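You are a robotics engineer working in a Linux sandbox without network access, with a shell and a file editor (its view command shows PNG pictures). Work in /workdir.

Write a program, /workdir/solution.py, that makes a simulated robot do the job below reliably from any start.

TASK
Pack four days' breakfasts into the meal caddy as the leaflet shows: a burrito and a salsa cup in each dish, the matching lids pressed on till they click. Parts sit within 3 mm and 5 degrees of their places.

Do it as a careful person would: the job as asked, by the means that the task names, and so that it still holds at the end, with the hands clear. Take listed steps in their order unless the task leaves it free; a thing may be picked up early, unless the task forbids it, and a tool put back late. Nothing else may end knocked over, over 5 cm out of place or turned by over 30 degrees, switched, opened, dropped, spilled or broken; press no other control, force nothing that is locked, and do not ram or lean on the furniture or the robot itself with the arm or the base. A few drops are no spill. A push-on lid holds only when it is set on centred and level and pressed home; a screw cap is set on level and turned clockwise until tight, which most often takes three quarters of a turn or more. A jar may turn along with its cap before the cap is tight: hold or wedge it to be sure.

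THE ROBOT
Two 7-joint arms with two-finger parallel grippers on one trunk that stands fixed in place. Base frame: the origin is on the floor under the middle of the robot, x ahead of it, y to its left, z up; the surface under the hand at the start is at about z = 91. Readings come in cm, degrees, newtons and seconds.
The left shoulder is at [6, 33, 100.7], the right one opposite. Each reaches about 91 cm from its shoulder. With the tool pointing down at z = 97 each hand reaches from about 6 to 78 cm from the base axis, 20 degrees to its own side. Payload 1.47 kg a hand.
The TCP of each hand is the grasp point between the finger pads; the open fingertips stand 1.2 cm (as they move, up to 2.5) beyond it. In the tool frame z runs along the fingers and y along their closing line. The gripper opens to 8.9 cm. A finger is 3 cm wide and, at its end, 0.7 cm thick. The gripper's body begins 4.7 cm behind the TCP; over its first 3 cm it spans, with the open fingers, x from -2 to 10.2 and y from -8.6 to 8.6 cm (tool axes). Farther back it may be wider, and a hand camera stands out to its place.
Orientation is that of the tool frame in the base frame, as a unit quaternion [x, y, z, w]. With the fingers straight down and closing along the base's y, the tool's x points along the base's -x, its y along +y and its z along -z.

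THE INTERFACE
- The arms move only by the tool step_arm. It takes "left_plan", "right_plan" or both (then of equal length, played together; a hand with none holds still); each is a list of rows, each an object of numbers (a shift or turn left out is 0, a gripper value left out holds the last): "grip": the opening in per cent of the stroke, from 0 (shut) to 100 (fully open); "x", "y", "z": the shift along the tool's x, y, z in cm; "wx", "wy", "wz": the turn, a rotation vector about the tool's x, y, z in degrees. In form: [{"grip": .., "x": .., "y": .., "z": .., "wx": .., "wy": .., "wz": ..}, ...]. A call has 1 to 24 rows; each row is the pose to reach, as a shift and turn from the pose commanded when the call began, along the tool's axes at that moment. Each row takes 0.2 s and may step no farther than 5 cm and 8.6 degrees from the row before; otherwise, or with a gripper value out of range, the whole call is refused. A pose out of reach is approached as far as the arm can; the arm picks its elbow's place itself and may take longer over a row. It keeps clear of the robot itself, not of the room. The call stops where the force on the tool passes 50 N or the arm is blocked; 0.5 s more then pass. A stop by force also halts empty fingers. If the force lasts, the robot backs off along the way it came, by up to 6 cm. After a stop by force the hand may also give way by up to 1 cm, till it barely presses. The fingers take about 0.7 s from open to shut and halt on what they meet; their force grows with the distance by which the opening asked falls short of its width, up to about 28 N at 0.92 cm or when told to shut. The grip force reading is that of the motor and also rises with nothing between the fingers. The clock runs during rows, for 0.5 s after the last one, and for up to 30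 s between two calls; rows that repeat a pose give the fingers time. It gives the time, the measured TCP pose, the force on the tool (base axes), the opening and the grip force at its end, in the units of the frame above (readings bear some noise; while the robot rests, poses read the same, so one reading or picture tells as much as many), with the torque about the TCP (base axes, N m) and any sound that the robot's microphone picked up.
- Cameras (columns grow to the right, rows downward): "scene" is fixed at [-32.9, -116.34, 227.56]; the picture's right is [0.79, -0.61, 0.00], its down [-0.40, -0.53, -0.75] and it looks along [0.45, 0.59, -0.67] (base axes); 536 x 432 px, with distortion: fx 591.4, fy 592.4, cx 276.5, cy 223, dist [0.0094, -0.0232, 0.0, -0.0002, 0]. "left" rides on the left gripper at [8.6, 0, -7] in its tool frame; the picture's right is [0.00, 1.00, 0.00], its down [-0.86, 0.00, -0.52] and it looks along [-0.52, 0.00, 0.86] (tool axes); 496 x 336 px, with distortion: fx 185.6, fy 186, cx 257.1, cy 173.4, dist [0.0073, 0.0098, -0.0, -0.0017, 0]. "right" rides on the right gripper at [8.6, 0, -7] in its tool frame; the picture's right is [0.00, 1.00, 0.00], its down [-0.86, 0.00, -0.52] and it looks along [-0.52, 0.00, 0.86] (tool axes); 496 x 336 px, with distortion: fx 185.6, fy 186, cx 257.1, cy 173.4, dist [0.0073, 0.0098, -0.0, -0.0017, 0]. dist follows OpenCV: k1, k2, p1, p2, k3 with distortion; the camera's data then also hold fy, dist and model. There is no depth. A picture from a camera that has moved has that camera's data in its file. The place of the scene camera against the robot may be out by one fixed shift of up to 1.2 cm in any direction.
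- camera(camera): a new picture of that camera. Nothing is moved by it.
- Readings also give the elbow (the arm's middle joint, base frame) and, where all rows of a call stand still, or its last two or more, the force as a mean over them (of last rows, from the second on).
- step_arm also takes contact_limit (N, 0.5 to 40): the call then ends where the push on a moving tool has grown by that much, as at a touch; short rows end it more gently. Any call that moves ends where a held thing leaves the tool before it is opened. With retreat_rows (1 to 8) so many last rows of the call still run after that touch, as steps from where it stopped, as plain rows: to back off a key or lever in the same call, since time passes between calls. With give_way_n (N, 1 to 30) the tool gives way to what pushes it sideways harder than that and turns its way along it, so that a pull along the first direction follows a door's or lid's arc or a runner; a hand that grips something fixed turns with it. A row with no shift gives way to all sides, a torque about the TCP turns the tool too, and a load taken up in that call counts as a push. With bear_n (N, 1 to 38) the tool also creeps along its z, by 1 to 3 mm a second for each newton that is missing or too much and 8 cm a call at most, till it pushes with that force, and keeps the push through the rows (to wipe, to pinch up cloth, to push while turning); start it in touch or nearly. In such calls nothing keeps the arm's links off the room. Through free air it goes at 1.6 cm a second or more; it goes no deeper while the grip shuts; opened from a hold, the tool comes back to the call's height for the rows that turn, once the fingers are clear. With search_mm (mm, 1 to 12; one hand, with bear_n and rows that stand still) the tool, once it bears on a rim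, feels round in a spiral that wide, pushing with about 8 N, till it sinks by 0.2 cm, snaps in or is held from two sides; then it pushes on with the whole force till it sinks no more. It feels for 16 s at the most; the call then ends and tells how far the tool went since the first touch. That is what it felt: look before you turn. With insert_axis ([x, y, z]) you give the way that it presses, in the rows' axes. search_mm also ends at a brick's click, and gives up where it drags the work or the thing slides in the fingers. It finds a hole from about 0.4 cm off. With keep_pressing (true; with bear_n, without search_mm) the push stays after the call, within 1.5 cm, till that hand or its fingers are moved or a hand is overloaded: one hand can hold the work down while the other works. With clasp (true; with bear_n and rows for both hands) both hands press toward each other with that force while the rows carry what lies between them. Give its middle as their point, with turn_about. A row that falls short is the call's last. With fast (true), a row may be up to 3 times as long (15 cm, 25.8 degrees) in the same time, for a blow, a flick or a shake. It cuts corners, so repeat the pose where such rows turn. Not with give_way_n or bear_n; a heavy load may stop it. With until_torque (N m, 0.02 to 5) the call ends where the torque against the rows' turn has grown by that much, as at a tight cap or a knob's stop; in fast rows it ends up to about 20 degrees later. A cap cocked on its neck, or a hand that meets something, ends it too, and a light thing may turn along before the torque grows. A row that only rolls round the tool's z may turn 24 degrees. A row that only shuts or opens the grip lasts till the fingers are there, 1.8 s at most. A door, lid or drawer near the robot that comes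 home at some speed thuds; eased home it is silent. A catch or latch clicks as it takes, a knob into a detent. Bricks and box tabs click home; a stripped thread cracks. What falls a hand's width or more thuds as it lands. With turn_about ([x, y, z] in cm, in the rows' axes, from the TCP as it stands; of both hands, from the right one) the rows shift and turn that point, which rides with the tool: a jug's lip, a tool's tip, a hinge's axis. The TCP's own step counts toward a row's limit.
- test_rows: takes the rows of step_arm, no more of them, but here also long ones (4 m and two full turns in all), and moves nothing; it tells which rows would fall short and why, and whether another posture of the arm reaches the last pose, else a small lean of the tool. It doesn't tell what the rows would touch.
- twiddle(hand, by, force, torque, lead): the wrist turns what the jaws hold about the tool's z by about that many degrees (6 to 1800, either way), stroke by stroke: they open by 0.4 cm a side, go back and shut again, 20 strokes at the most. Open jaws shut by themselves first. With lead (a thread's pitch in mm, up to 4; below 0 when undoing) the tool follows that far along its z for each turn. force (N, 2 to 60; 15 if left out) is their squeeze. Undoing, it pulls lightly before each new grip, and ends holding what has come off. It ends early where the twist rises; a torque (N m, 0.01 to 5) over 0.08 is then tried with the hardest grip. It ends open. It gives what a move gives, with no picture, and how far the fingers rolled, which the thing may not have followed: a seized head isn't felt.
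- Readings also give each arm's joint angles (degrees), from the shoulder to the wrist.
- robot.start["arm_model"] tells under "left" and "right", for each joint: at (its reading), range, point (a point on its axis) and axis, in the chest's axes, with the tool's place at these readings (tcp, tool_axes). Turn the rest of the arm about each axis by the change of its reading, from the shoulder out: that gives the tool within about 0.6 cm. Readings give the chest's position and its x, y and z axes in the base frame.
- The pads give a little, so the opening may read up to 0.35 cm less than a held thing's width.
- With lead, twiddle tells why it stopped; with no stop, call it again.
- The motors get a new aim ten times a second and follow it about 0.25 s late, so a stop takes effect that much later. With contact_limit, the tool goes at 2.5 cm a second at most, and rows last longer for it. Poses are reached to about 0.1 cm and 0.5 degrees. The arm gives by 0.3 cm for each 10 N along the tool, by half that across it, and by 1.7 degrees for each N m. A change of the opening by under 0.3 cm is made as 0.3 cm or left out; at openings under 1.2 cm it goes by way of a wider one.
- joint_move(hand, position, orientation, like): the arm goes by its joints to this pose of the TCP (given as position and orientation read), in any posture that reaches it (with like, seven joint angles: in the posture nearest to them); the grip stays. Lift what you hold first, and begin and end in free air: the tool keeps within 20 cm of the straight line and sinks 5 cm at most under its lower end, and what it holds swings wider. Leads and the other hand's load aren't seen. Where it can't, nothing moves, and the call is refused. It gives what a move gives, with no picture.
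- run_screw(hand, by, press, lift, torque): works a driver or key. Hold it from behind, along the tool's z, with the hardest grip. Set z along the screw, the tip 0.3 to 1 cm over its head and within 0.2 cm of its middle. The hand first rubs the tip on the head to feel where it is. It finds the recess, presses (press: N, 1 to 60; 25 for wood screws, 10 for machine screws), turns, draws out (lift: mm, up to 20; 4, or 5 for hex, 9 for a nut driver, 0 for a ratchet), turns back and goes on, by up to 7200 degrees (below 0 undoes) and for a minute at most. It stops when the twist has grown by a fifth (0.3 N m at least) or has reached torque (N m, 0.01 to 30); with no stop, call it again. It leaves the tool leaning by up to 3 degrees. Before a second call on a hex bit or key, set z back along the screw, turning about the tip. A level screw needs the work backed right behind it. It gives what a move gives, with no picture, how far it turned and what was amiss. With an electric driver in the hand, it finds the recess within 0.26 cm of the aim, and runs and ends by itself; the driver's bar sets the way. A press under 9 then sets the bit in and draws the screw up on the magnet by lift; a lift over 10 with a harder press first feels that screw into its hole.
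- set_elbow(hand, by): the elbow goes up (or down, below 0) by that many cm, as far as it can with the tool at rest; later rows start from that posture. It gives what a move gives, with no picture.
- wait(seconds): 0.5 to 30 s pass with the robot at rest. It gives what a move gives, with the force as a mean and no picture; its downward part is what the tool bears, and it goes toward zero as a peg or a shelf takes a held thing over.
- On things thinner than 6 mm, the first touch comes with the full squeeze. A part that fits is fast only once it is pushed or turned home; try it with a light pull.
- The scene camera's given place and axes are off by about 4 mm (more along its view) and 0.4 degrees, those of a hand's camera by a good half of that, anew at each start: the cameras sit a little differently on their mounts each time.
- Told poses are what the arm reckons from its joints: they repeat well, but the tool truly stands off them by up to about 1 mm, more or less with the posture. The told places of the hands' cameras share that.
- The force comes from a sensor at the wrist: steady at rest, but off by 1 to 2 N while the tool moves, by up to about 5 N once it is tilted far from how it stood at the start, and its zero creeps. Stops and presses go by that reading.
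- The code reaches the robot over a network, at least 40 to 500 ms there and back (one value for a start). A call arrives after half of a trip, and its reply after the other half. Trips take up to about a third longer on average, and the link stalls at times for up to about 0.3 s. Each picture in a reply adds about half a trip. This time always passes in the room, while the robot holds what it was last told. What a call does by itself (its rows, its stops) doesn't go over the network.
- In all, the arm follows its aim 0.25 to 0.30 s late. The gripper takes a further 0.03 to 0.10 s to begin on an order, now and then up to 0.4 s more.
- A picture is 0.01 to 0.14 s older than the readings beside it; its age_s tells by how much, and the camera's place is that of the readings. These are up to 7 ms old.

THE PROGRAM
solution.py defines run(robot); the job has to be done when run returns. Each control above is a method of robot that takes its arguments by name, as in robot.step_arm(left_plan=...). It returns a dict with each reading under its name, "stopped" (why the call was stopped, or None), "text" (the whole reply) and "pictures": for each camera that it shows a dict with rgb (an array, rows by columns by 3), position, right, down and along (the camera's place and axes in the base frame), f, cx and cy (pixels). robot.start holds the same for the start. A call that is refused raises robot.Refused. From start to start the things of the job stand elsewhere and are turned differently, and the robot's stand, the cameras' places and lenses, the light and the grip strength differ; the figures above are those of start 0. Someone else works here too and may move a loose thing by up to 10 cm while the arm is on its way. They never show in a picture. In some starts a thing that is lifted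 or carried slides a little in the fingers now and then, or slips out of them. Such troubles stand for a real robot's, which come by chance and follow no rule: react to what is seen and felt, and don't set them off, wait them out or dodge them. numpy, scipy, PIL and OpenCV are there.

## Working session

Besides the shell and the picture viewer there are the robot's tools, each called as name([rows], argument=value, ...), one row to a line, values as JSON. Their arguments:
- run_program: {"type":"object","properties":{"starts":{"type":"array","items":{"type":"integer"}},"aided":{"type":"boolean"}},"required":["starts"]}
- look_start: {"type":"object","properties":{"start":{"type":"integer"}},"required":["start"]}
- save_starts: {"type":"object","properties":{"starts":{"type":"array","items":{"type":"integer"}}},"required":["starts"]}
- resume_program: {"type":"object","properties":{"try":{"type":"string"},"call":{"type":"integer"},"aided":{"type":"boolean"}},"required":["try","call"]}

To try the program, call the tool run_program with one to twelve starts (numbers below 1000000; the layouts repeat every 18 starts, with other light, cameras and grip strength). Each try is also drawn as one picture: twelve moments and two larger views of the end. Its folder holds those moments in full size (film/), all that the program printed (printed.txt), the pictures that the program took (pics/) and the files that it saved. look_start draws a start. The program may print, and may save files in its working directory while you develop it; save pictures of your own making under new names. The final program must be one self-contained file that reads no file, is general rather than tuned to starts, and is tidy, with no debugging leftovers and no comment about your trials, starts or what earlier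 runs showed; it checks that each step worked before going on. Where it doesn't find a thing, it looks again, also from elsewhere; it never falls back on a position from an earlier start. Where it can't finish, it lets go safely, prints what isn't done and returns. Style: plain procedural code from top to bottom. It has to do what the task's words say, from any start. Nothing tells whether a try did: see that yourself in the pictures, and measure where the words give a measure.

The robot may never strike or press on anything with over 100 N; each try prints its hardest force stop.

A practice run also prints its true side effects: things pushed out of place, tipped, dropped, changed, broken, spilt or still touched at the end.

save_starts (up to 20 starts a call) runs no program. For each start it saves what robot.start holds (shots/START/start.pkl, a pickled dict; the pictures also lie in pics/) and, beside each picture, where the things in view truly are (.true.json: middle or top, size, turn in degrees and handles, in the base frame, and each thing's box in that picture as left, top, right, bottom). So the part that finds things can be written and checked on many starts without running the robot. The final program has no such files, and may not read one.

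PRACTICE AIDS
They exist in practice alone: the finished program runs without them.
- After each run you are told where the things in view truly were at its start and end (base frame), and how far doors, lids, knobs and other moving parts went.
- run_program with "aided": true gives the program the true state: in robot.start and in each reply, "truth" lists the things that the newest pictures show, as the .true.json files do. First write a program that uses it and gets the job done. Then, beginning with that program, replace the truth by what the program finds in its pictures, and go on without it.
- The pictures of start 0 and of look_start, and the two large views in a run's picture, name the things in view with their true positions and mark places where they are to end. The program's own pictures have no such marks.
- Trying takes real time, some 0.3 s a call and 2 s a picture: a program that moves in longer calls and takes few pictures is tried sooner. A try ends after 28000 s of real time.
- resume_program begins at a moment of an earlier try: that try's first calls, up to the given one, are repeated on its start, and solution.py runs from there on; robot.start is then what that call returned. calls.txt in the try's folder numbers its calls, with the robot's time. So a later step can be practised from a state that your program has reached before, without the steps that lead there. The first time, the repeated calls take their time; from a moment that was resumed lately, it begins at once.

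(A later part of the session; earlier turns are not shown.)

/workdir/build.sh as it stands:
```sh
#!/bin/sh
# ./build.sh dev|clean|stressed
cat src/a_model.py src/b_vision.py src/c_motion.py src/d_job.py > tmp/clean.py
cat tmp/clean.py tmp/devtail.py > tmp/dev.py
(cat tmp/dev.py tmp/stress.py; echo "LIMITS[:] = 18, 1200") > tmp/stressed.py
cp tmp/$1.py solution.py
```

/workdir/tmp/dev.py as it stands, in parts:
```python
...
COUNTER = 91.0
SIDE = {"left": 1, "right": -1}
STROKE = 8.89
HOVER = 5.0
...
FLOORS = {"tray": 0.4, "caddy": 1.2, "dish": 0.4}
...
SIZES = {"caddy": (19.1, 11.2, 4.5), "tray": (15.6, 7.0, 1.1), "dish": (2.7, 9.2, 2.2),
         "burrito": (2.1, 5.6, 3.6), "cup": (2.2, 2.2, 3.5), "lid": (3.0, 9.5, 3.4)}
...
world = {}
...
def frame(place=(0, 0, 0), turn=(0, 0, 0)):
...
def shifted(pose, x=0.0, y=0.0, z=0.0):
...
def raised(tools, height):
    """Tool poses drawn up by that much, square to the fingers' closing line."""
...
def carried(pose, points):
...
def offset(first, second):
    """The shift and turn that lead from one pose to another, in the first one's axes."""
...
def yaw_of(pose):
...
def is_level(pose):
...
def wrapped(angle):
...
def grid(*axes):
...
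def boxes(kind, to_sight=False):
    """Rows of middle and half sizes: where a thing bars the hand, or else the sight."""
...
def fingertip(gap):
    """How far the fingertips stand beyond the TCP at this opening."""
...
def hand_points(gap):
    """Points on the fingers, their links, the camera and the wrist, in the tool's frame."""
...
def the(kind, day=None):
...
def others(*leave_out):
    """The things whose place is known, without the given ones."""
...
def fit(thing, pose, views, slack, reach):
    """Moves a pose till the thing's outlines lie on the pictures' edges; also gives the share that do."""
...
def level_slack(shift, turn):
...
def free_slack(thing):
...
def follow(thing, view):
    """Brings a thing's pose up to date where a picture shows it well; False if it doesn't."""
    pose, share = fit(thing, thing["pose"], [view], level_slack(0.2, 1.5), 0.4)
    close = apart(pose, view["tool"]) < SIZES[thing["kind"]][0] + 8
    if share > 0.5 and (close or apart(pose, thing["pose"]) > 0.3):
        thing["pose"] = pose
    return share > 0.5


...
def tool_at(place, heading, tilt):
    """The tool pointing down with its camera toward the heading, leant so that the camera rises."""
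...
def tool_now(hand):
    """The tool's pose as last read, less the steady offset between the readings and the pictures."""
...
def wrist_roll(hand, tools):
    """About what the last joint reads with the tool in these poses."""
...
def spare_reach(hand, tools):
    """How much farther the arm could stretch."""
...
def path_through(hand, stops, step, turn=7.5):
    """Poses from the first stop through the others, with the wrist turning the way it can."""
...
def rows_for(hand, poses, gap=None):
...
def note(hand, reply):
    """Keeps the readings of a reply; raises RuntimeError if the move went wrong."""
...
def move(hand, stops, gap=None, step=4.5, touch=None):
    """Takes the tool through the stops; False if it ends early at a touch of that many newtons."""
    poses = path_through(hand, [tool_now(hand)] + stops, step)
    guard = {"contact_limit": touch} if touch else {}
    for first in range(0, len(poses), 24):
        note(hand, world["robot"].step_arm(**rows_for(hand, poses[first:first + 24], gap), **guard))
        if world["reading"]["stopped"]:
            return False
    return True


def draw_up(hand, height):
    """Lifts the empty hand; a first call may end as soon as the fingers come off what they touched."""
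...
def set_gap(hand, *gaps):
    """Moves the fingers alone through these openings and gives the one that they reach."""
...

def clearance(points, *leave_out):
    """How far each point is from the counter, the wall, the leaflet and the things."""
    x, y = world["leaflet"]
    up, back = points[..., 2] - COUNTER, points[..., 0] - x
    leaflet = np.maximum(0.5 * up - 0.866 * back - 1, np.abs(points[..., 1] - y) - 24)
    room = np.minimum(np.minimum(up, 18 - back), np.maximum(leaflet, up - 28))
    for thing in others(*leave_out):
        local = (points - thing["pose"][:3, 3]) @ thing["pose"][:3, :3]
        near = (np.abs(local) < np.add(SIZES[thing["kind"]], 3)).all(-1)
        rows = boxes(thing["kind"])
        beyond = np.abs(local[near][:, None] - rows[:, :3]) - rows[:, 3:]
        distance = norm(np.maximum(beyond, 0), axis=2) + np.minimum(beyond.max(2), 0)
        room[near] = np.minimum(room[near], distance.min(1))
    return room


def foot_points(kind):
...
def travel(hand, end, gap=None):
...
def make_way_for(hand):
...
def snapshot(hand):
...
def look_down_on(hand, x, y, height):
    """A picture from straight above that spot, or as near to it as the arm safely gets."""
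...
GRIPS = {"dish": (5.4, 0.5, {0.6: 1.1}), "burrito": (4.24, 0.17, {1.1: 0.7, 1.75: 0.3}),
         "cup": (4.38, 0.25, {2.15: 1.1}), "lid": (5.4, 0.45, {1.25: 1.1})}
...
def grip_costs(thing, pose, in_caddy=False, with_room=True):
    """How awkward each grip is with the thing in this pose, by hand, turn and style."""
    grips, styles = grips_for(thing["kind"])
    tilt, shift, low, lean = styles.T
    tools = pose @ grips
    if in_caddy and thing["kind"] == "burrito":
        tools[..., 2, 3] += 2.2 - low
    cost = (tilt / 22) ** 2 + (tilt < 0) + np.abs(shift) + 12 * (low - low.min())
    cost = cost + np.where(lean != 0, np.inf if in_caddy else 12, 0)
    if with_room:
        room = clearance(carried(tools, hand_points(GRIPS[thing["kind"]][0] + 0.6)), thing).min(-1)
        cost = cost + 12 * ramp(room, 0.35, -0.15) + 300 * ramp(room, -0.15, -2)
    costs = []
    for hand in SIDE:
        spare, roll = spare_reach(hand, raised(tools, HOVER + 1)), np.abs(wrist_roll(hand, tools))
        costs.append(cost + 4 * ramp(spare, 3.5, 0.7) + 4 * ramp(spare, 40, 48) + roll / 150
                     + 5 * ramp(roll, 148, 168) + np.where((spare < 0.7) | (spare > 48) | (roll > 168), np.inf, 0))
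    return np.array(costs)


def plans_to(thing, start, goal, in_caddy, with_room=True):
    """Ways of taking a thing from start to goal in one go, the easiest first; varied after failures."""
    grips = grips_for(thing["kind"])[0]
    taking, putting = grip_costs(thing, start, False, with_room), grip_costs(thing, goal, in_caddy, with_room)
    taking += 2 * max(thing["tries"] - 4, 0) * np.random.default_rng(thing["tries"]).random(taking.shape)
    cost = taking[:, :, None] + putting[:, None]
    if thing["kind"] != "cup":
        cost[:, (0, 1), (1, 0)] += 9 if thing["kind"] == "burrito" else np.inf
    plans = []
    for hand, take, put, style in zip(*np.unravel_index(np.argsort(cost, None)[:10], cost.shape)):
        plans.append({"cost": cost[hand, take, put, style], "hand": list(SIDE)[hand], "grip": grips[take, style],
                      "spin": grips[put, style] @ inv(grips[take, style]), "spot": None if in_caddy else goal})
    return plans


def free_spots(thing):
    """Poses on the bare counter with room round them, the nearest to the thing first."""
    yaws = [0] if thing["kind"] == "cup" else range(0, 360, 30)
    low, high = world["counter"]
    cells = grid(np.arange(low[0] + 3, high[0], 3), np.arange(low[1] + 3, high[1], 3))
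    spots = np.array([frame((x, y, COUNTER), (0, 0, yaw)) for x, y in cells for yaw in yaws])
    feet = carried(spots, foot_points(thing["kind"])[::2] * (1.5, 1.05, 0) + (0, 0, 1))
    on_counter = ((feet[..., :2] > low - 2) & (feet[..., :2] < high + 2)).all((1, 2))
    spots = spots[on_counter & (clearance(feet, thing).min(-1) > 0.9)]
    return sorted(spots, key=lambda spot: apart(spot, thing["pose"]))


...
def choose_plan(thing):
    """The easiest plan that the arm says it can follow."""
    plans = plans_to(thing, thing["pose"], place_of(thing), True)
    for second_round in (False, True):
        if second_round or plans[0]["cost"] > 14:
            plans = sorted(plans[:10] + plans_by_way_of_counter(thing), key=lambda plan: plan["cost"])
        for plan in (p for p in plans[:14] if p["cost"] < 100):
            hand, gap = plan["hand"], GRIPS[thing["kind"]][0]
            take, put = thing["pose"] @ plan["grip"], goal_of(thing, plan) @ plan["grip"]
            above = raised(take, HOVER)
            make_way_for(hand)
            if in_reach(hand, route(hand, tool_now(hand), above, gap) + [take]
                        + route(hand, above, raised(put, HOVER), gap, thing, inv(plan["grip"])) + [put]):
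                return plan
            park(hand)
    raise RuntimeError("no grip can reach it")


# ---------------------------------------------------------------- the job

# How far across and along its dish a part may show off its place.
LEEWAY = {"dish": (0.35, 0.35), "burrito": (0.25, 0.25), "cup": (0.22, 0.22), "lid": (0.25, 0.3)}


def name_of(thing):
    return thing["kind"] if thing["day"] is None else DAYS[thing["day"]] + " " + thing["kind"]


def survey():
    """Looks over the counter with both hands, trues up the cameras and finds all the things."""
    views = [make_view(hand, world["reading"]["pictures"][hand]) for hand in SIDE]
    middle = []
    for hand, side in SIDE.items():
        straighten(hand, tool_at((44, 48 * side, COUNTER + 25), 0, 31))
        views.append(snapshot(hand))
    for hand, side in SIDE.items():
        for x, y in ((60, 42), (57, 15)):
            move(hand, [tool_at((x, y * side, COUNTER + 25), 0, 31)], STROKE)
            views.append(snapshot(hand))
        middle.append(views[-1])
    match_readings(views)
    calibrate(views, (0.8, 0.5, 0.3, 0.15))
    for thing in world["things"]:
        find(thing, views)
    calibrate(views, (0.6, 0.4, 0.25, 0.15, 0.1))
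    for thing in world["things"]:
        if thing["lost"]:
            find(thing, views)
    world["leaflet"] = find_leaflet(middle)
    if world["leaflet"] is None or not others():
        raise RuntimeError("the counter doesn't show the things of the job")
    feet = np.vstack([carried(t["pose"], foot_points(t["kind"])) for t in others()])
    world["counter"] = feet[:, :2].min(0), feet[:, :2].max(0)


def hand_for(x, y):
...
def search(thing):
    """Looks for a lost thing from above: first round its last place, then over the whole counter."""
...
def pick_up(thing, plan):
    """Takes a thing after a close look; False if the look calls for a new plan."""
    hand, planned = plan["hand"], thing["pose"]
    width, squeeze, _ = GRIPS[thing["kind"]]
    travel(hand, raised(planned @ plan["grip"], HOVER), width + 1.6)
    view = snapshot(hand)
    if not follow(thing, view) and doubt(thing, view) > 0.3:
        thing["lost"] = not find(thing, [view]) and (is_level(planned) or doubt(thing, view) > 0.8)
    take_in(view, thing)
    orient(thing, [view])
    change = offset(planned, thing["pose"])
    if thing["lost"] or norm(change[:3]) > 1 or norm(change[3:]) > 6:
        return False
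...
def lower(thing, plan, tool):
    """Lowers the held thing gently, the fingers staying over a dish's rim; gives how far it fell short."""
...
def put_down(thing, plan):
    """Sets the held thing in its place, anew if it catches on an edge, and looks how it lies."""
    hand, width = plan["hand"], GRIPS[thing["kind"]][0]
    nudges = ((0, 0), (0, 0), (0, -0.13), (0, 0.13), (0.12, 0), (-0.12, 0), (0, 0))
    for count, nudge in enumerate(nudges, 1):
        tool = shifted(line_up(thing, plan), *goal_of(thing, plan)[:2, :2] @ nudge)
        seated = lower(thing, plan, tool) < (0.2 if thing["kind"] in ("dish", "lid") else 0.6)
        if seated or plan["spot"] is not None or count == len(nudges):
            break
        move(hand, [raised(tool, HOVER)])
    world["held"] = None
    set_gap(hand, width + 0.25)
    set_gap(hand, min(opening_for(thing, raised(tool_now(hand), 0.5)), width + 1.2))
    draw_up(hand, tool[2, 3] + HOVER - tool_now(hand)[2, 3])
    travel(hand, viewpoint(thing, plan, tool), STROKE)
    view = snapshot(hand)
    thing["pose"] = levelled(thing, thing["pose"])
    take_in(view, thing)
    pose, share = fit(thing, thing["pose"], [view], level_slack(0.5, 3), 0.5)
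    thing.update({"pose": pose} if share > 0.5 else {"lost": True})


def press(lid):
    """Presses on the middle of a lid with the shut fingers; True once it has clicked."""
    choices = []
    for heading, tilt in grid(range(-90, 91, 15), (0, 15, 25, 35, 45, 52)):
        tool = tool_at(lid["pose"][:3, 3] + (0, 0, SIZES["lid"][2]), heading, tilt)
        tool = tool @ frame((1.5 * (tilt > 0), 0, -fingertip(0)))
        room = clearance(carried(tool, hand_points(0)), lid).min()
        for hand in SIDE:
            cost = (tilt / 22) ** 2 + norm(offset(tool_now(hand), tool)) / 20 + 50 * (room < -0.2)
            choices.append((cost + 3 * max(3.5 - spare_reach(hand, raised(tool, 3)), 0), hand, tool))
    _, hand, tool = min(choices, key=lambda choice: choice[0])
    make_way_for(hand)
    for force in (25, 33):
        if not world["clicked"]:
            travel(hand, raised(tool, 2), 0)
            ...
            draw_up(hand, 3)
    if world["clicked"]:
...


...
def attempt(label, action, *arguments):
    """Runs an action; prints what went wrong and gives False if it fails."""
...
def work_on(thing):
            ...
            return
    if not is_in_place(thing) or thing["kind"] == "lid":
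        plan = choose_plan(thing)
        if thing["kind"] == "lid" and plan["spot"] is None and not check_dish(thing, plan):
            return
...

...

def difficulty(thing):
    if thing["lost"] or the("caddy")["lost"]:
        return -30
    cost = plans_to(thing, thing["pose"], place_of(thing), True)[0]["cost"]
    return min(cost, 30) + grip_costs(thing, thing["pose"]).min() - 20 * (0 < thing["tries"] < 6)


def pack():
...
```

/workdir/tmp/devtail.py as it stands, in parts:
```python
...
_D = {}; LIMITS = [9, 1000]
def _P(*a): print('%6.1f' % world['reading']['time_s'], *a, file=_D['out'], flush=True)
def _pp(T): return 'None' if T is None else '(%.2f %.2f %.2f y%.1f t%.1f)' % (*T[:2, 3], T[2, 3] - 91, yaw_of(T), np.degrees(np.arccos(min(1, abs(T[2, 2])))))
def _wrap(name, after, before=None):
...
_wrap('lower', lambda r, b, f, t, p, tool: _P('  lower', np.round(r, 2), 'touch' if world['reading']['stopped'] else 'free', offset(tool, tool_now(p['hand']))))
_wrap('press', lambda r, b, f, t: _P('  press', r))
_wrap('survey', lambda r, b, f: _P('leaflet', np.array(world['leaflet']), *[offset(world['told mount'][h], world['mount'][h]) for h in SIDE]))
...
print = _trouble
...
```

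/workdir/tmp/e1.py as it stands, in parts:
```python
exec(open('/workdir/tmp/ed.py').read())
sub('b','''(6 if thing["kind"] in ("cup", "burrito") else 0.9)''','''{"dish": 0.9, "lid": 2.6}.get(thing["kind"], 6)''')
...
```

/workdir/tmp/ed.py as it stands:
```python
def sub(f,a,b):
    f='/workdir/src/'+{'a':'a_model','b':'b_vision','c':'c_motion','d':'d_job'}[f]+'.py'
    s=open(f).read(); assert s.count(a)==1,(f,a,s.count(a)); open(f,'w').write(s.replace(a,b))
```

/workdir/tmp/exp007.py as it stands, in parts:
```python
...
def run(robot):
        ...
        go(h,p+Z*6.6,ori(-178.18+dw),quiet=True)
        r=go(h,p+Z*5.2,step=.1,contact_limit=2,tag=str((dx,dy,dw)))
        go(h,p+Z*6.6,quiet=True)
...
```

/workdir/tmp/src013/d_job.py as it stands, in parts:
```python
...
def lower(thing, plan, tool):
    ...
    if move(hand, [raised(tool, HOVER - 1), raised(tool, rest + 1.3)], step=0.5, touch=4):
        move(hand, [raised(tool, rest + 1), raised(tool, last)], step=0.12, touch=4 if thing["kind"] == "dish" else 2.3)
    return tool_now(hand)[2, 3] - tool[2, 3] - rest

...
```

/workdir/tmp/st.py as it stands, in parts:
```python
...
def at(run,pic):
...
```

View /workdir/tmp/a.png

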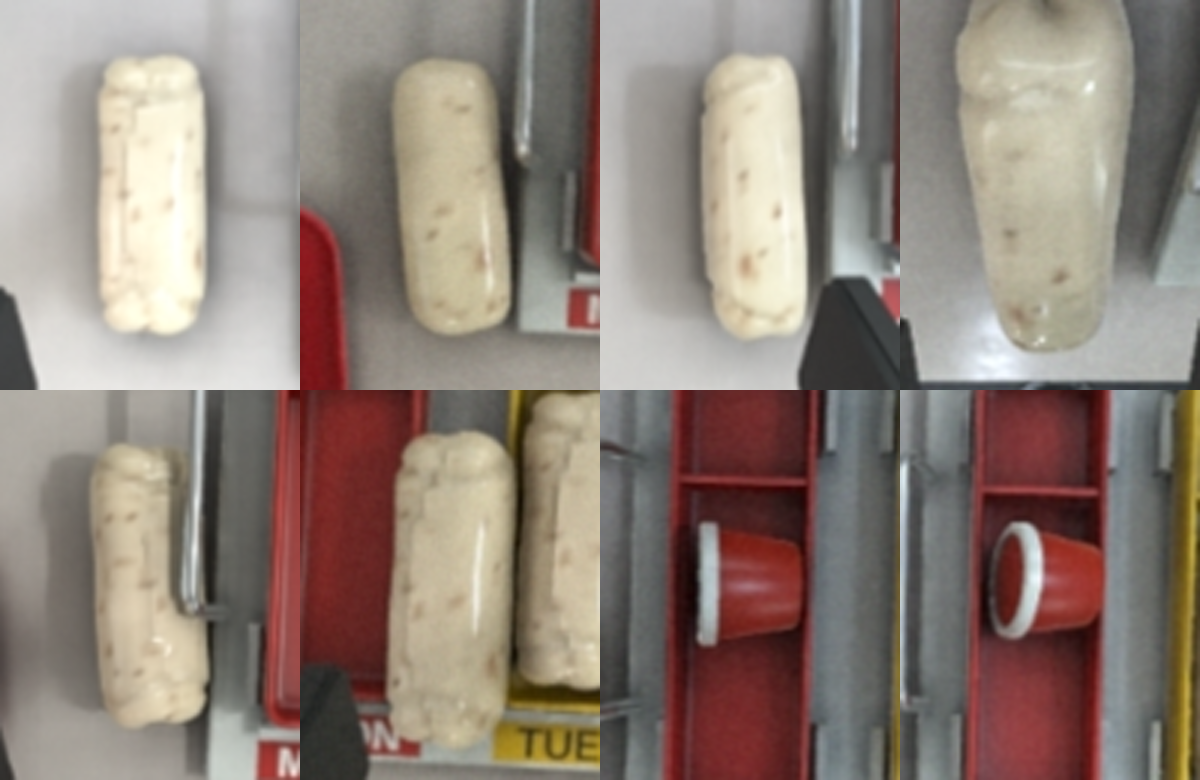

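```bash
cd /workdir && cat > tmp/e2.py <<'E'
exec(open('/workdir/tmp/ed.py').read())
# planner: true slant, cup frames
sub('c','''    cost = (tilt / 22) ** 2 + (tilt < 0) + np.abs(shift) + 12 * (low - low.min())
    cost = cost + np.where(lean != 0, np.inf if in_caddy else 12, 0)''',
'''    slant = np.degrees(np.arccos(np.clip(-tools[..., 2, 2], -1, 1)))
    cost = (slant / 22) ** 2 + (tilt < 0) + np.abs(shift) + 12 * (low - low.min())
    cost = cost + 10 * np.abs(tools[..., 2, 1]) + np.where(lean != 0, np.inf if in_caddy else 9, 0)''')
sub('c','''        plans.append({"cost": cost[hand, take, put, style], "hand": list(SIDE)[hand], "grip": grips[take, style],
                      "spin": grips[put, style] @ inv(grips[take, style]), "spot": None if in_caddy else goal})''',
'''        grip = grips[0 if thing["kind"] == "cup" else take, style]
        plans.append({"cost": cost[hand, take, put, style], "hand": list(SIDE)[hand], "grip": grip,
                      "start": start @ grips[take, style] @ inv(grip), "spin": grips[put, style] @ inv(grip),
                      "spot": None if in_caddy else goal})''')
sub('c','''take, put = thing["pose"] @ plan["grip"], goal_of''','''take, put = plan["start"] @ plan["grip"], goal_of''')
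sub('d','''    hand, planned = plan["hand"], thing["pose"]
    width, squeeze, _ = GRIPS[thing["kind"]]
''','''    hand, planned = plan["hand"], plan["start"]
    width, squeeze, _ = GRIPS[thing["kind"]]
    thing["pose"] = planned
''')
sub('d','''def press(lid):
    """Presses on the middle of a lid with the shut fingers; True once it has clicked."""
    choices = []
    for heading, tilt in grid(range(-90, 91, 15), (0, 15, 25, 35, 45, 52)):
        tool = tool_at(lid["pose"][:3, 3] + (0, 0, SIZES["lid"][2]), heading, tilt)
        tool = tool @ frame((1.5 * (tilt > 0), 0, -fingertip(0)))
        room = clearance(carried(tool, hand_points(0)), lid).min()
        for hand in SIDE:
            cost = (tilt / 22) ** 2 + norm(offset(tool_now(hand), tool)) / 20 + 50 * (room < -0.2)
            choices.append((cost + 3 * max(3.5 - spare_reach(hand, raised(tool, 3)), 0), hand, tool))
    _, hand, tool = min(choices, key=lambda choice: choice[0])
    make_way_for(hand)
''','''def slide_free(thing):
    """Draws a hemmed-in part into the open with the fingertips on top; False if that gains nothing."""
    way = way_out(thing)
    if way is None:
        return False
    top = FLOORS["dish"] if thing["kind"] == "dish" else SIZES[thing["kind"]][2]
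    hand, tool = fingertips_on(thing, top, 1.5, yaw_of(thing["pose"]) + np.array((90, -90)))
    make_way_for(hand)
    travel(hand, raised(tool, HOVER), 1.5)
    move(hand, [raised(tool, 1), raised(tool, -1.5)], step=(0.5, 0.12), touch=3)
    move(hand, [shifted(tool_now(hand), *way)], step=0.4, touch=7)
    draw_up(hand, HOVER)
    thing.update(pose=shifted(thing["pose"], *way), lost=True)
    return True


def press(lid):
    """Presses on the middle of a lid with the shut fingers; True once it has clicked."""
    hand, tool = fingertips_on(lid, SIZES["lid"][2], 0, range(-90, 91, 15))
    make_way_for(hand)
''')
sub('c','''def free_spots(thing):''','''def on_counter(feet):
    low, high = world["counter"]
    return ((feet[..., :2] > low - 2) & (feet[..., :2] < high + 2)).all((-2, -1))


def free_spots(thing):''')
sub('c','''    on_counter = ((feet[..., :2] > low - 2) & (feet[..., :2] < high + 2)).all((1, 2))
    spots = spots[on_counter & (''','''    spots = spots[on_counter(feet) & (''')
sub('c','''    raise RuntimeError("no grip can reach it")
''','''    raise RuntimeError("no grip can reach it")


def fingertips_on(thing, height, gap, headings):
    """The hand and tool pose that best set the fingertips on a thing's middle, at that height."""
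    choices = []
    for heading, tilt in grid(headings, (0, 15, 25, 35, 45, 52)):
        tool = tool_at(thing["pose"][:3] @ (0, 0, height, 1), heading, tilt)
        tool = tool @ frame((1.5 * (tilt > 0), 0, -fingertip(gap)))
        room = clearance(carried(tool, hand_points(gap)), thing).min()
        for hand in SIDE:
            cost = (tilt / 22) ** 2 + norm(offset(tool_now(hand), tool)) / 20
            cost += 50 * (room < -0.2 or abs(wrist_roll(hand, tool)) > 155)
            choices.append((cost + 3 * max(3.5 - spare_reach(hand, raised(tool, 3)), 0), hand, tool))
    return min(choices, key=lambda choice: choice[0])[1:]


def way_out(thing):
    """The level shift that best frees a part with no room for the fingers or for lifting, or None."""
    start, height = thing["pose"], SIZES[thing["kind"]][2]
    girth = foot_points(thing["kind"])[::2] * (0.75 if thing["kind"] == "cup" else 1) + (0, 0, height / 2)

    def awkwardness(pose):
        caught = clearance(carried(shifted(pose, z=height / 2), girth), thing).min() < 0.15
        return grip_costs(thing, pose).min() + 30 * caught

    if awkwardness(start) < 16:
        return None
    best, best_cost = None, awkwardness(start) - 6
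    may_roll_off = thing["kind"] == "burrito" and start[2, 3] > COUNTER + 1
    for length, angle in grid((2.5, 5, 8), range(0, 360, 180 if may_roll_off else 45)):
        way = frame(turn=(0, 0, yaw_of(start) + angle))[:3, 1] * length
        swept = carried(start, girth) + np.linspace(0, 1, 7)[:, None, None] * way
        rooms = clearance(swept, thing).min(1)
        if on_counter(swept[-1]) and rooms.min() > min(rooms[0], 0.3) - 0.15:
            cost = awkwardness(shifted(start, *way)) + length - min(rooms[-1], 1)
            if cost < best_cost:
                best, best_cost = way, cost
    return best
''')
sub('d','''        plan = choose_plan(thing)
        if thing["kind"] == "lid" and''','''        if slide_free(thing):
            return
        plan = choose_plan(thing)
        if thing["kind"] == "lid" and''')
sub('d','''def difficulty(thing):
    if thing["lost"] or the("caddy")["lost"]:
        return -30
''','''def difficulty(thing):
    """Lost parts come first, then those that lie on others, then the ones begun or easy to grip."""
    if thing["lost"] or the("caddy")["lost"]:
        return -np.inf
    if thing["pose"][2, 3] > COUNTER + 0.8:
        return -thing["pose"][2, 3]
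''')
sub('d','''        seated = lower(thing, plan, tool) < (0.2 if thing["kind"] in ("dish", "lid") else 0.6)
        if seated or plan["spot"] is not None or count == len(nudges):
            break
        move(hand, [raised(tool, HOVER)])
''','''        short = lower(thing, plan, tool)
        seated = short < (0.2 if thing["kind"] in ("dish", "lid") else 0.6)
        if seated or plan["spot"] is not None or count == len(nudges) and short < 1:
            break
        move(hand, [raised(tool, HOVER)])
    else:
        thing["tries"] += 3
        raise RuntimeError("something is in its way")
''')
sub('b','''    pose, share = fit(thing, thing["pose"], [view], level_slack(0.2, 1.5), 0.4)''',
'''    slack = level_slack(0.2, 1.5) if is_level(thing["pose"]) else free_slack(thing) / 10
    pose, share = fit(thing, thing["pose"], [view], slack, 0.4)''')
E
python3 tmp/e2.py; python3 - <<'E'
s=open('/workdir/tmp/devtail.py').read()
s=s.replace("_wrap('press',","_wrap('way_out', lambda r, b, f, t: r is not None and _P('WAYOUT', name_of(t), _pp(t['pose']), r))\n_wrap('press',")
open('/workdir/tmp/devtail.py','w').write(s)
E
cat > tmp/x_drag.py <<'E'

def truth_of(t):
    x = min([x for x in _D['truth'] if x['name'].endswith(t['kind'])], key=lambda x: norm(x['centre'][:2] - t['pose'][:2, 3])); return x['centre'], x['yaw'], x['tilt']
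_move = move
def move(hand, stops, gap=None, step=4.5, touch=None):
    r = _move(hand, stops, gap, step, touch)
    if touch: _P('   guarded', r, _pp(tool_now(hand)), world['reading'][hand + '_wrist_force'])
    return r
def pack():
    global way_out
    def relay(t):
        sp = [s for s in free_spots(t) if abs(wrapped(yaw_of(s) + 90)) < 1 or t['kind'] == 'cup']
        ring = grid(np.linspace(-9, 9, 7), np.linspace(-7, 7, 5), [1.])
        sp = [s for s in sp if clearance(carried(s, ring), t).min() > .9 and on_counter(carried(s, ring))]
        plan = min((plans_to(t, t['pose'], s, False)[0] for s in sp[:30]), key=lambda p: p['cost'])
        make_way_for(plan['hand']); pick_up(t, plan); put_down(t, plan); return plan
    def drag(t, angle, d):
        global way_out
        search(t); _P('BEFORE', name_of(t), truth_of(t))
        way = frame(turn=(0, 0, yaw_of(t['pose']) + angle))[:3, 1] * d
        way_out = lambda t: way
        slide_free(t); search(t); _P('AFTER', way, truth_of(t))
    def freest(kind):
        ring = foot_points(kind)[::2] * (2.2, 1.05, 1) + (0, 0, 1)
        return max([t for t in others() if t['kind'] == kind and t['day'] < 3], key=lambda t: np.minimum(clearance(carried(t['pose'], ring), t), 1).sum())
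    for kind in ('dish', 'lid'):
        t = freest(kind); attempt('x', drag, t, 90, 2.5); attempt('x', drag, t, 0 if t['pose'][0, 1] < 0 else 180, 2.5)
    attempt('x', drag, freest('cup'), 90, 2.5)
    t = max([t for t in others() if t['kind'] == 'burrito'], key=lambda t: t['pose'][1, 3]); relay(t)
    for a in (90, 0, -90): attempt('x', drag, t, a, 2.5)
    for sense in (1, 1, -1, -1, -1, 1):
        across = t['pose'][:3, 0] * sense; gap = 0
        hand, tool = fingertips_on(t, 3.6, gap, yaw_of(t['pose']) + np.array((0, 180)))
        tool = shifted(tool, *-1.3 * across); make_way_for(hand)
        travel(hand, raised(tool, HOVER), gap)
        move(hand, [raised(tool, 1), raised(tool, -1.5)], step=(0.5, 0.12), touch=2)
        poses = path_through(hand, [tool_now(hand), shifted(tool_now(hand), *5.6 * across)], .4)
        note(hand, world['robot'].step_arm(**rows_for(hand, poses), bear_n=2.5)); _P('   rolled', world['reading'][hand + '_wrist_force'])
        draw_up(hand, HOVER); t['pose'] = shifted(t['pose'], *2.8 * across); t['lost'] = True
        attempt('x', search, t); _P('ROLLED', across, truth_of(t))
        travel(hand, tool_at((t['pose'][0, 3] - 4, t['pose'][1, 3], COUNTER + 8), 0, 31), STROKE); snapshot(hand)
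    for t in [t for t in others() if t['kind'] == 'cup'][:3]:
        plan = plans_to(t, t['pose'], t['pose'], False)[0]; hand = plan['hand']; make_way_for(hand)
        if not pick_up(t, plan): continue
        tool = tool_now(hand); low = tool_at((*tool[:2, 3], COUNTER + 4.2), 30 * t['day'] - 30, 58)
        move(hand, [raised(low, 7)]); move(hand, [low], touch=4); world['held'] = None; set_gap(hand, 6.5); draw_up(hand, 8)
        x, y = t['pose'][:2, 3]; t['lost'] = True
        for st in [(x, y, 14), (x - 5, y + 7, 16), (x + 5, y - 7, 20)]: look_down_on(hand, *st)
        _P('CUP', truth_of(t))
E
./build.sh dev; cat tmp/dev.py tmp/x_drag.py > solution.py; python3 -c "import ast;ast.parse(open('solution.py').read())"
cat > tmp/t2.py <<'E'
exec(open('/workdir/tmp/st.py').read())
for run,pic,kind,day in [('013_start52',31,'burrito',0),('013_start52',39,'burrito',2),('013_start60',12,'dish',0),('013_start60',55,'burrito',0),('013_start66',27,'burrito',1),('012_start50',64,'lid',3)]:
    v=at(run,pic); t=the(kind,day); t0=time.time(); print(run,pic,t['lost'],t['pose'][:3,3],grip_costs(t,t['pose']).min(),way_out(t),time.time()-t0)
import glob
for r in sorted(glob.glob('runs/01[023]*')):
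    v=at(r[5:],7); print(r[5:],[(name_of(t),round(grip_costs(t,t['pose']).min()),way_out(t)) for t in others() if t['day'] is not None and (grip_costs(t,t['pose']).min()>8 or way_out(t) is not None)])
E
python3 tmp/t2.py
```

```text
013_start52 31 False [49.54 18.71 91.  ] 13.651842364870264 [-0.18  2.49  0.  ] 0.09421563148498535
013_start52 39 False [50.87  6.04 93.87] 17.088183894028585 [-4.99  0.31  0.  ] 0.05784201622009277
013_start60 12 False [53.77 13.4  91.  ] 58.32826085022801 [ 3.62 -3.44  0.  ] 0.17493581771850586
013_start60 55 False [42.25  1.85 91.  ] 10.2092082121299 [-0.21  2.49  0.  ] 0.08950424194335938
013_start66 27 False [49.   22.65 91.  ] 25.008962204886338 [3.34 3.72 0.  ] 0.15253758430480957
012_start50 64 False [ 67.81 -39.56  91.  ] 19.667852570607852 [-1.81 -1.72  0.  ] 0.06853604316711426
010_start0 [('WED lid', 0, array([-5. ,  0.1,  0. ]))]
010_start20 []
010_start22 []
010_start29 [('WED dish', 14, None)]
012_start37 [('TUE dish', 0, array([-4.99,  0.37,  0.  ]))]
012_start39 [('TUE dish', 0, array([-4.99,  0.38,  0.  ]))]
012_start41 []
012_start42 []
012_start43 [('TUE dish', 0, array([-2.5 , -0.07,  0.  ]))]
012_start44 []
012_start45 []
012_start46 []
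012_start48 []
012_start49 []
012_start50 []
012_start51 []
013_start52 [('TUE dish', 0, array([-4.98, -0.42,  0.  ]))]
013_start53 [('TUE dish', 0, array([-2.5 , -0.04,  0.  ]))]
013_start60 []
013_start66 []
```

```bash
cd /workdir && cat > tmp/e3.py <<'E'
exec(open('/workdir/tmp/ed.py').read())
sub('c','''shifted(pose, z=height / 2), girth)''','''shifted(pose, z=4.2 - height / 2), girth)''')
E
python3 tmp/e3.py; ./build.sh dev; python3 tmp/t2.py | grep -v "\[\]"; cat tmp/dev.py tmp/x_drag.py > solution.py
```

```text
013_start52 31 False [49.54 18.71 91.  ] 13.651842364870264 [-0.18  2.49  0.  ] 0.08889532089233398
013_start52 39 False [50.87  6.04 93.87] 17.088183894028585 [-4.99  0.31  0.  ] 0.05394792556762695
013_start60 12 False [53.77 13.4  91.  ] 58.32826085022801 [ 3.62 -3.44  0.  ] 0.16277027130126953
013_start60 55 False [42.25  1.85 91.  ] 10.2092082121299 [-0.21  2.49  0.  ] 0.07921624183654785
013_start66 27 False [49.   22.65 91.  ] 25.008962204886338 [3.34 3.72 0.  ] 0.14142537117004395
012_start50 64 False [ 67.81 -39.56  91.  ] 19.667852570607852 [-1.81 -1.72  0.  ] 0.06551003456115723
010_start0 [('WED lid', 0, array([-0.05, -2.5 ,  0.  ]))]
010_start29 [('WED dish', 14, None)]
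012_start37 [('TUE dish', 0, array([-2.49,  0.18,  0.  ]))]
012_start39 [('TUE dish', 0, array([-4.99,  0.38,  0.  ]))]
012_start43 [('TUE dish', 0, array([-2.5 , -0.07,  0.  ]))]
012_start44 [('WED lid', 3, array([ 0.42, -4.98,  0.  ]))]
013_start52 [('TUE dish', 0, array([-2.49, -0.21,  0.  ]))]
```

run_program(starts=[39,44], aided=true)

```text
start 39: the program crashed; ended at 106 s after 56 calls; force stops 0; side effects: none; picture: runs/014_start39/film.png
truly, at the start (base frame, cm): meal caddy middle [47.4, -7.4, 93.2], turned -84.0 degrees; red burrito dish middle [66.2, 38.6, 92.1], turned 86.0 degrees; yellow burrito dish middle [62.1, 19.3, 92.1], turned -94.0 degrees; green burrito dish middle [57.1, 50.1, 92.1], turned 78.0 degrees; blue burrito dish middle [56.1, 29.1, 92.1], turned -86.0 degrees; chilled burrito middle [37.6, 42.1, 93.2], turned 0.0 degrees; chilled burrito middle [37.3, 34.8, 93.2], turned -4.0 degrees; chilled burrito middle [37.0, 27.5, 93.2], turned -1.0 degrees; chilled burrito middle [36.7, 20.2, 93.2], turned -3.0 degrees; red salsa cup middle [38.0, -32.8, 92.7], turned -43.0 degrees; green salsa cup middle [36.9, -47.5, 92.7], turned -94.0 degrees; red salsa cup middle [29.2, -8.8, 92.7], turned 97.0 degrees; green salsa cup middle [37.4, -55.5, 92.7], turned -35.0 degrees; red dome lid middle [56.3, -41.2, 92.7], turned -87.0 degrees; yellow dome lid middle [57.3, -63.5, 92.7], turned 96.0 degrees; green dome lid middle [57.5, -32.5, 92.7], turned -90.0 degrees
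truly, at the end (base frame, cm): meal caddy middle [47.4, -7.4, 93.2], turned -84.0 degrees; red burrito dish middle [66.2, 38.6, 92.1], turned 86.0 degrees; yellow burrito dish middle [62.1, 19.3, 92.1], turned -94.0 degrees; green burrito dish middle [60.5, 47.7, 92.1], turned 81.0 degrees; blue burrito dish middle [56.1, 29.1, 92.1], turned -86.0 degrees; chilled burrito middle [37.6, 42.1, 93.2], turned 0.0 degrees; chilled burrito middle [37.3, 34.8, 93.2], turned -4.0 degrees; chilled burrito middle [37.0, 27.5, 93.2], turned -1.0 degrees; chilled burrito middle [36.7, 20.2, 93.2], turned -3.0 degrees; red salsa cup middle [37.3, -32.9, 92.7], turned -42.0 degrees; green salsa cup middle [36.9, -47.5, 92.7], turned -94.0 degrees; red salsa cup middle [29.2, -8.8, 92.7], turned 97.0 degrees; green salsa cup middle [37.4, -55.5, 92.7], turned -35.0 degrees; red dome lid middle [56.3, -41.2, 92.7], turned -87.0 degrees; yellow dome lid middle [57.0, -64.1, 92.7], turned 96.0 degrees; green dome lid middle [57.5, -32.5, 92.7], turned -90.0 degrees
Traceback (most recent call last):
  File "solution.py", line 1446, in run
    try: _run(rec)
         ~~~~^^^^^
  File "solution.py", line 1380, in run
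    pack()
    ~~~~^^
  File "solution.py", line 1478, in pack
    t = max([t for t in others() if t['kind'] == 'burrito'], key=lambda t: t['pose'][1, 3]); relay(t)
                                                                                             ~~~~~^^^
  File "solution.py", line 1464, in relay
    plan = min((plans_to(t, t['pose'], s, False)[0] for s in sp[:30]), key=lambda p: p['cost'])
ValueError: min() iterable argument is empty

start 44: the program crashed; ended at 109 s after 57 calls; force stops 0; side effects: none; picture: runs/014_start44/film.png
truly, at the start (base frame, cm): meal caddy middle [46.5, 7.0, 93.2], turned -90.0 degrees; red burrito dish middle [60.0, 50.1, 92.1], turned -95.0 degrees; yellow burrito dish middle [63.4, 24.8, 92.1], turned 3.0 degrees; green burrito dish middle [63.8, 65.9, 92.1], turned 2.0 degrees; blue burrito dish middle [59.8, 40.4, 92.1], turned -95.0 degrees; chilled burrito middle [38.6, 54.8, 93.2], turned -3.0 degrees; chilled burrito middle [38.0, 47.5, 93.2], turned -7.0 degrees; chilled burrito middle [37.4, 40.2, 93.2], turned -4.0 degrees; chilled burrito middle [36.9, 33.1, 93.2], turned -7.0 degrees; red salsa cup middle [38.9, -43.3, 92.7], turned -156.0 degrees; green salsa cup middle [37.9, -19.9, 92.7], turned -87.0 degrees; red salsa cup middle [32.7, -35.1, 92.7], turned 50.0 degrees; green salsa cup middle [33.9, -27.0, 92.7], turned 81.0 degrees; red dome lid middle [56.3, -26.9, 92.7], turned -88.0 degrees; yellow dome lid middle [65.6, -43.7, 92.7], turned -90.0 degrees; green dome lid middle [68.9, -17.4, 92.7], turned 95.0 degrees
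truly, at the end (base frame, cm): meal caddy middle [46.5, 7.0, 93.2], turned -90.0 degrees; red burrito dish middle [60.0, 50.1, 92.1], turned -95.0 degrees; yellow burrito dish middle [63.4, 24.8, 92.1], turned 3.0 degrees; green burrito dish middle [61.4, 66.4, 92.1], turned 3.0 degrees; blue burrito dish middle [59.8, 40.4, 92.1], turned -95.0 degrees; chilled burrito middle [38.6, 54.8, 93.2], turned -3.0 degrees; chilled burrito middle [38.0, 47.5, 93.2], turned -7.0 degrees; chilled burrito middle [37.4, 40.2, 93.2], turned -4.0 degrees; chilled burrito middle [36.9, 33.1, 93.2], turned -7.0 degrees; red salsa cup middle [38.9, -43.3, 92.7], turned -156.0 degrees; green salsa cup middle [42.6, -26.6, 92.7], turned -85.0 degrees; red salsa cup middle [32.7, -35.1, 92.7], turned 50.0 degrees; green salsa cup middle [33.9, -27.0, 92.7], turned 81.0 degrees; red dome lid middle [56.3, -26.9, 92.7], turned -88.0 degrees; yellow dome lid middle [64.8, -43.1, 92.7], turned -90.0 degrees; green dome lid middle [68.9, -17.4, 92.7], turned 95.0 degrees
Traceback (most recent call last):
  File "solution.py", line 1446, in run
    try: _run(rec)
         ~~~~^^^^^
  File "solution.py", line 1380, in run
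    pack()
    ~~~~^^
  File "solution.py", line 1478, in pack
    t = max([t for t in others() if t['kind'] == 'burrito'], key=lambda t: t['pose'][1, 3]); relay(t)
                                                                                             ~~~~~^^^
  File "solution.py", line 1464, in relay
    plan = min((plans_to(t, t['pose'], s, False)[0] for s in sp[:30]), key=lambda p: p['cost'])
ValueError: min() iterable argument is empty
```

```bash
cd /workdir && for s in 39 44; do grep "BEFORE\|AFTER\|guarded" runs/014_start$s/out.txt | cut -c8-120 | sed 's/  */ /g'; done
```

```text
BEFORE WED dish ([57.1, 50.1, 92.1], 78.0, 0)
 guarded False (57.80 49.98 4.38 y167.9 t14.9) [0.8, -0.3, 0.8]
 guarded True (57.24 47.48 4.39 y167.9 t14.9) [0.6, 0.1, -0.1]
AFTER [-0.51 -2.45 0. ] ([61.9, 47.6, 92.1], 81.0, 0)
BEFORE WED dish ([61.9, 47.6, 92.1], 81.0, 0)
 guarded False (62.63 47.47 3.22 y170.8 t15.0) [0.3, -0.1, 0.9]
 guarded True (60.18 47.83 3.22 y170.8 t15.1) [1.2, 0.0, 1.5]
AFTER [-2.47 0.4 0. ] ([60.5, 47.7, 92.1], 81.0, 0)
BEFORE TUE lid ([57.3, -63.5, 92.7], 96.0, 0)
 guarded False (58.04 -63.39 6.36 y-174.2 t14.9) [-0.4, 0.4, 1.1]
 guarded True (58.31 -65.88 6.35 y-174.1 t15.0) [0.2, 0.4, 1.1]
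AFTER [ 0.26 -2.49 0. ] ([57.3, -64.1, 92.7], 96.0, 0)
BEFORE TUE lid ([57.3, -64.1, 92.7], 96.0, 0)
 guarded False (58.19 -63.99 6.36 y-174.1 t14.8) [0.2, -0.4, 1.1]
 guarded True (55.73 -64.29 6.33 y-174.2 t14.8) [-0.3, -0.8, 2.2]
AFTER [-2.49 -0.26 0. ] ([57.0, -64.1, 92.7], 96.0, 0)
BEFORE MON cup ([38.0, -32.8, 92.7], -43.0, 0)
 guarded False (37.96 -32.65 6.10 y-90.9 t0.2) [0.0, -0.4, 0.2]
 guarded True (35.41 -32.60 6.07 y-90.9 t0.2) [0.0, -0.1, -0.1]
AFTER [-2.5 0.04 0. ] ([37.3, -32.9, 92.7], -42.0, 0)
BEFORE WED dish ([63.8, 65.9, 92.1], 2.0, 0)
 guarded False (63.69 66.67 3.23 y-88.5 t14.9) [-0.1, -0.9, 0.4]
 guarded True (61.20 66.54 3.22 y-88.2 t14.8) [-0.3, -0.4, -0.5]
AFTER [-2.5 -0.08 0. ] ([61.4, 65.8, 92.1], 3.0, 0)
BEFORE WED dish ([61.4, 65.8, 92.1], 3.0, 0)
 guarded False (61.40 65.79 2.92 y92.8 t0.3) [-0.7, -0.2, 0.8]
 guarded True (61.26 68.30 2.91 y92.8 t0.3) [0.0, -0.2, 0.4]
AFTER [-0.12 2.5 0. ] ([61.4, 66.4, 92.1], 3.0, 0)
BEFORE TUE lid ([65.6, -43.7, 92.7], -90.0, 0)
 guarded False (66.20 -43.64 6.14 y179.7 t15.2) [-0.4, 0.2, 1.3]
 guarded True (66.26 -41.12 6.15 y179.7 t15.2) [-0.1, 0.1, 0.1]
AFTER [0.01 2.5 0. ] ([65.6, -43.1, 92.7], -90.0, 0)
BEFORE TUE lid ([65.6, -43.1, 92.7], -90.0, 0)
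 guarded False (66.23 -43.19 6.12 y179.4 t14.9) [-0.2, -0.1, 1.4]
 guarded True (63.67 -43.15 6.17 y179.4 t15.1) [0.1, 0.4, 0.6]
AFTER [-2.5 0.01 0. ] ([64.8, -43.1, 92.7], -90.0, 0)
BEFORE TUE cup ([37.9, -19.9, 92.7], -87.0, 0)
 guarded True (37.80 -19.97 4.57 y-91.2 t0.2) [-0.3, -0.2, 0.2]
 guarded True (35.19 -19.92 4.61 y-91.2 t0.2) [-0.2, 0.0, -0.1]
AFTER [-2.5 0.04 0. ] ([33.9, -27.0, 92.7], 81.0, 0)
```

```bash
cd /workdir && cat > tmp/e4.py <<'E'
exec(open('/workdir/tmp/ed.py').read())
sub('c','''def clearance(points, *leave_out):''','''def distance_to(thing, points):
    """How far points are from a thing: below 0 inside it, and infinite if they are well away."""
    local = (points - thing["pose"][:3, 3]) @ thing["pose"][:3, :3]
    near = (np.abs(local) < np.add(SIZES[thing["kind"]], 3)).all(-1)
    rows, distance = boxes(thing["kind"]), np.full(near.shape, np.inf)
    beyond = np.abs(local[near][:, None] - rows[:, :3]) - rows[:, 3:]
    distance[near] = (norm(np.maximum(beyond, 0), axis=2) + np.minimum(beyond.max(2), 0)).min(1)
    return distance


def clearance(points, *leave_out):''')
sub('c','''        local = (points - thing["pose"][:3, 3]) @ thing["pose"][:3, :3]
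        near = (np.abs(local) < np.add(SIZES[thing["kind"]], 3)).all(-1)
        rows = boxes(thing["kind"])
        beyond = np.abs(local[near][:, None] - rows[:, :3]) - rows[:, 3:]
        distance = norm(np.maximum(beyond, 0), axis=2) + np.minimum(beyond.max(2), 0)
        room[near] = np.minimum(room[near], distance.min(1))
''','''        room = np.minimum(room, distance_to(thing, points))
''')
sub('c','''        caught = clearance(carried(shifted(pose, z=4.2 - height / 2), girth), thing).min() < 0.15
        return grip_costs(thing, pose).min() + 30 * caught''',
'''        at_handle = distance_to(the("caddy"), carried(shifted(pose, z=4.2 - height / 2), girth)).min() < 0.1
        return grip_costs(thing, pose).min() + 30 * at_handle''')
sub('c','''def move(hand, stops, gap=None, step=4.5, touch=None):
    """Takes the tool through the stops; False if it ends early at a touch of that many newtons."""''',
'''def move(hand, stops, gap=None, step=4.5, **options):
    """Takes the tool through the stops; False if it ends early at a touch."""''')
sub('c','''    guard = {"contact_limit": touch} if touch else {}
''','')
sub('c','**guard))','**options))')
import re
s=open('/workdir/src/d_job.py').read().replace('touch=','contact_limit=')
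s=s.replace('step=0.4, contact_limit=7)','step=0.35, bear_n=4)')
s=s.replace('''        move(hand, [raised(tool, rest + 1), raised(tool, last)], step=0.12, contact_limit=4 if thing["kind"] == "dish" else 2.3)''',
'''        move(hand, [raised(tool, rest + 1), raised(tool, last)], step=0.12,
             contact_limit=4 if thing["kind"] == "dish" else 2.3)''')
open('/workdir/src/d_job.py','w').write(s)
s=open('/workdir/tmp/x_drag.py').read()
s=s.replace('step=4.5, touch=None)','step=4.5, **k)').replace('gap, step, touch)','gap, step, **k)').replace('if touch:','if k:').replace('touch=','contact_limit=')
s=s.replace("ring = grid(np.linspace(-9, 9, 7), np.linspace(-7, 7, 5), [1.])","ring = grid(np.linspace(-7, 7, 7), np.linspace(-6, 6, 5), [1.])").replace(" and on_counter(carried(s, ring))","")
s=s.replace("    attempt('x', drag, freest('cup'), 90, 2.5)\n","")
open('/workdir/tmp/x_drag.py','w').write(s)
E
python3 tmp/e4.py; ./build.sh dev; python3 tmp/t2.py | grep -v "\[\]"; cat tmp/dev.py tmp/x_drag.py > solution.py
python3 - <<'E'
exec(open('/workdir/tmp/st.py').read())
for r in ('012_start39','012_start44','012_start42'):
    v=at(r,7); t = max([t for t in others() if t['kind'] == 'burrito'], key=lambda t: t['pose'][1, 3])
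    ring = grid(np.linspace(-7, 7, 7), np.linspace(-6, 6, 5), [1.])
    print(r,[s[:2,3] for s in free_spots(t) if abs(wrapped(yaw_of(s) + 90)) < 1 and clearance(carried(s, ring), t).min() > .9][:4])
E
```

```text
013_start52 31 False [49.54 18.71 91.  ] 13.651842364870264 [-0.18  2.49  0.  ] 0.08723616600036621
013_start52 39 False [50.87  6.04 93.87] 17.088183894028585 [-4.99  0.31  0.  ] 0.05512738227844238
013_start60 12 False [53.77 13.4  91.  ] 58.32826085022801 [ 1.81 -1.72  0.  ] 0.16351103782653809
013_start60 55 False [42.25  1.85 91.  ] 10.2092082121299 [-0.21  2.49  0.  ] 0.07941842079162598
013_start66 27 False [49.   22.65 91.  ] 25.008962204886338 [3.34 3.72 0.  ] 0.14399385452270508
012_start50 64 False [ 67.81 -39.56  91.  ] 19.667852570607852 [-1.81 -1.72  0.  ] 0.06587386131286621
010_start29 [('WED dish', 14, None)]
012_start39 []
012_start44 [array([38.36, 70.16]), array([41.36, 70.16]), array([35.36, 70.16]), array([44.36, 70.16])]
012_start42 [array([38.04, 55.28]), array([41.04, 55.28]), array([35.04, 55.28]), array([38.04, 58.28])]
```

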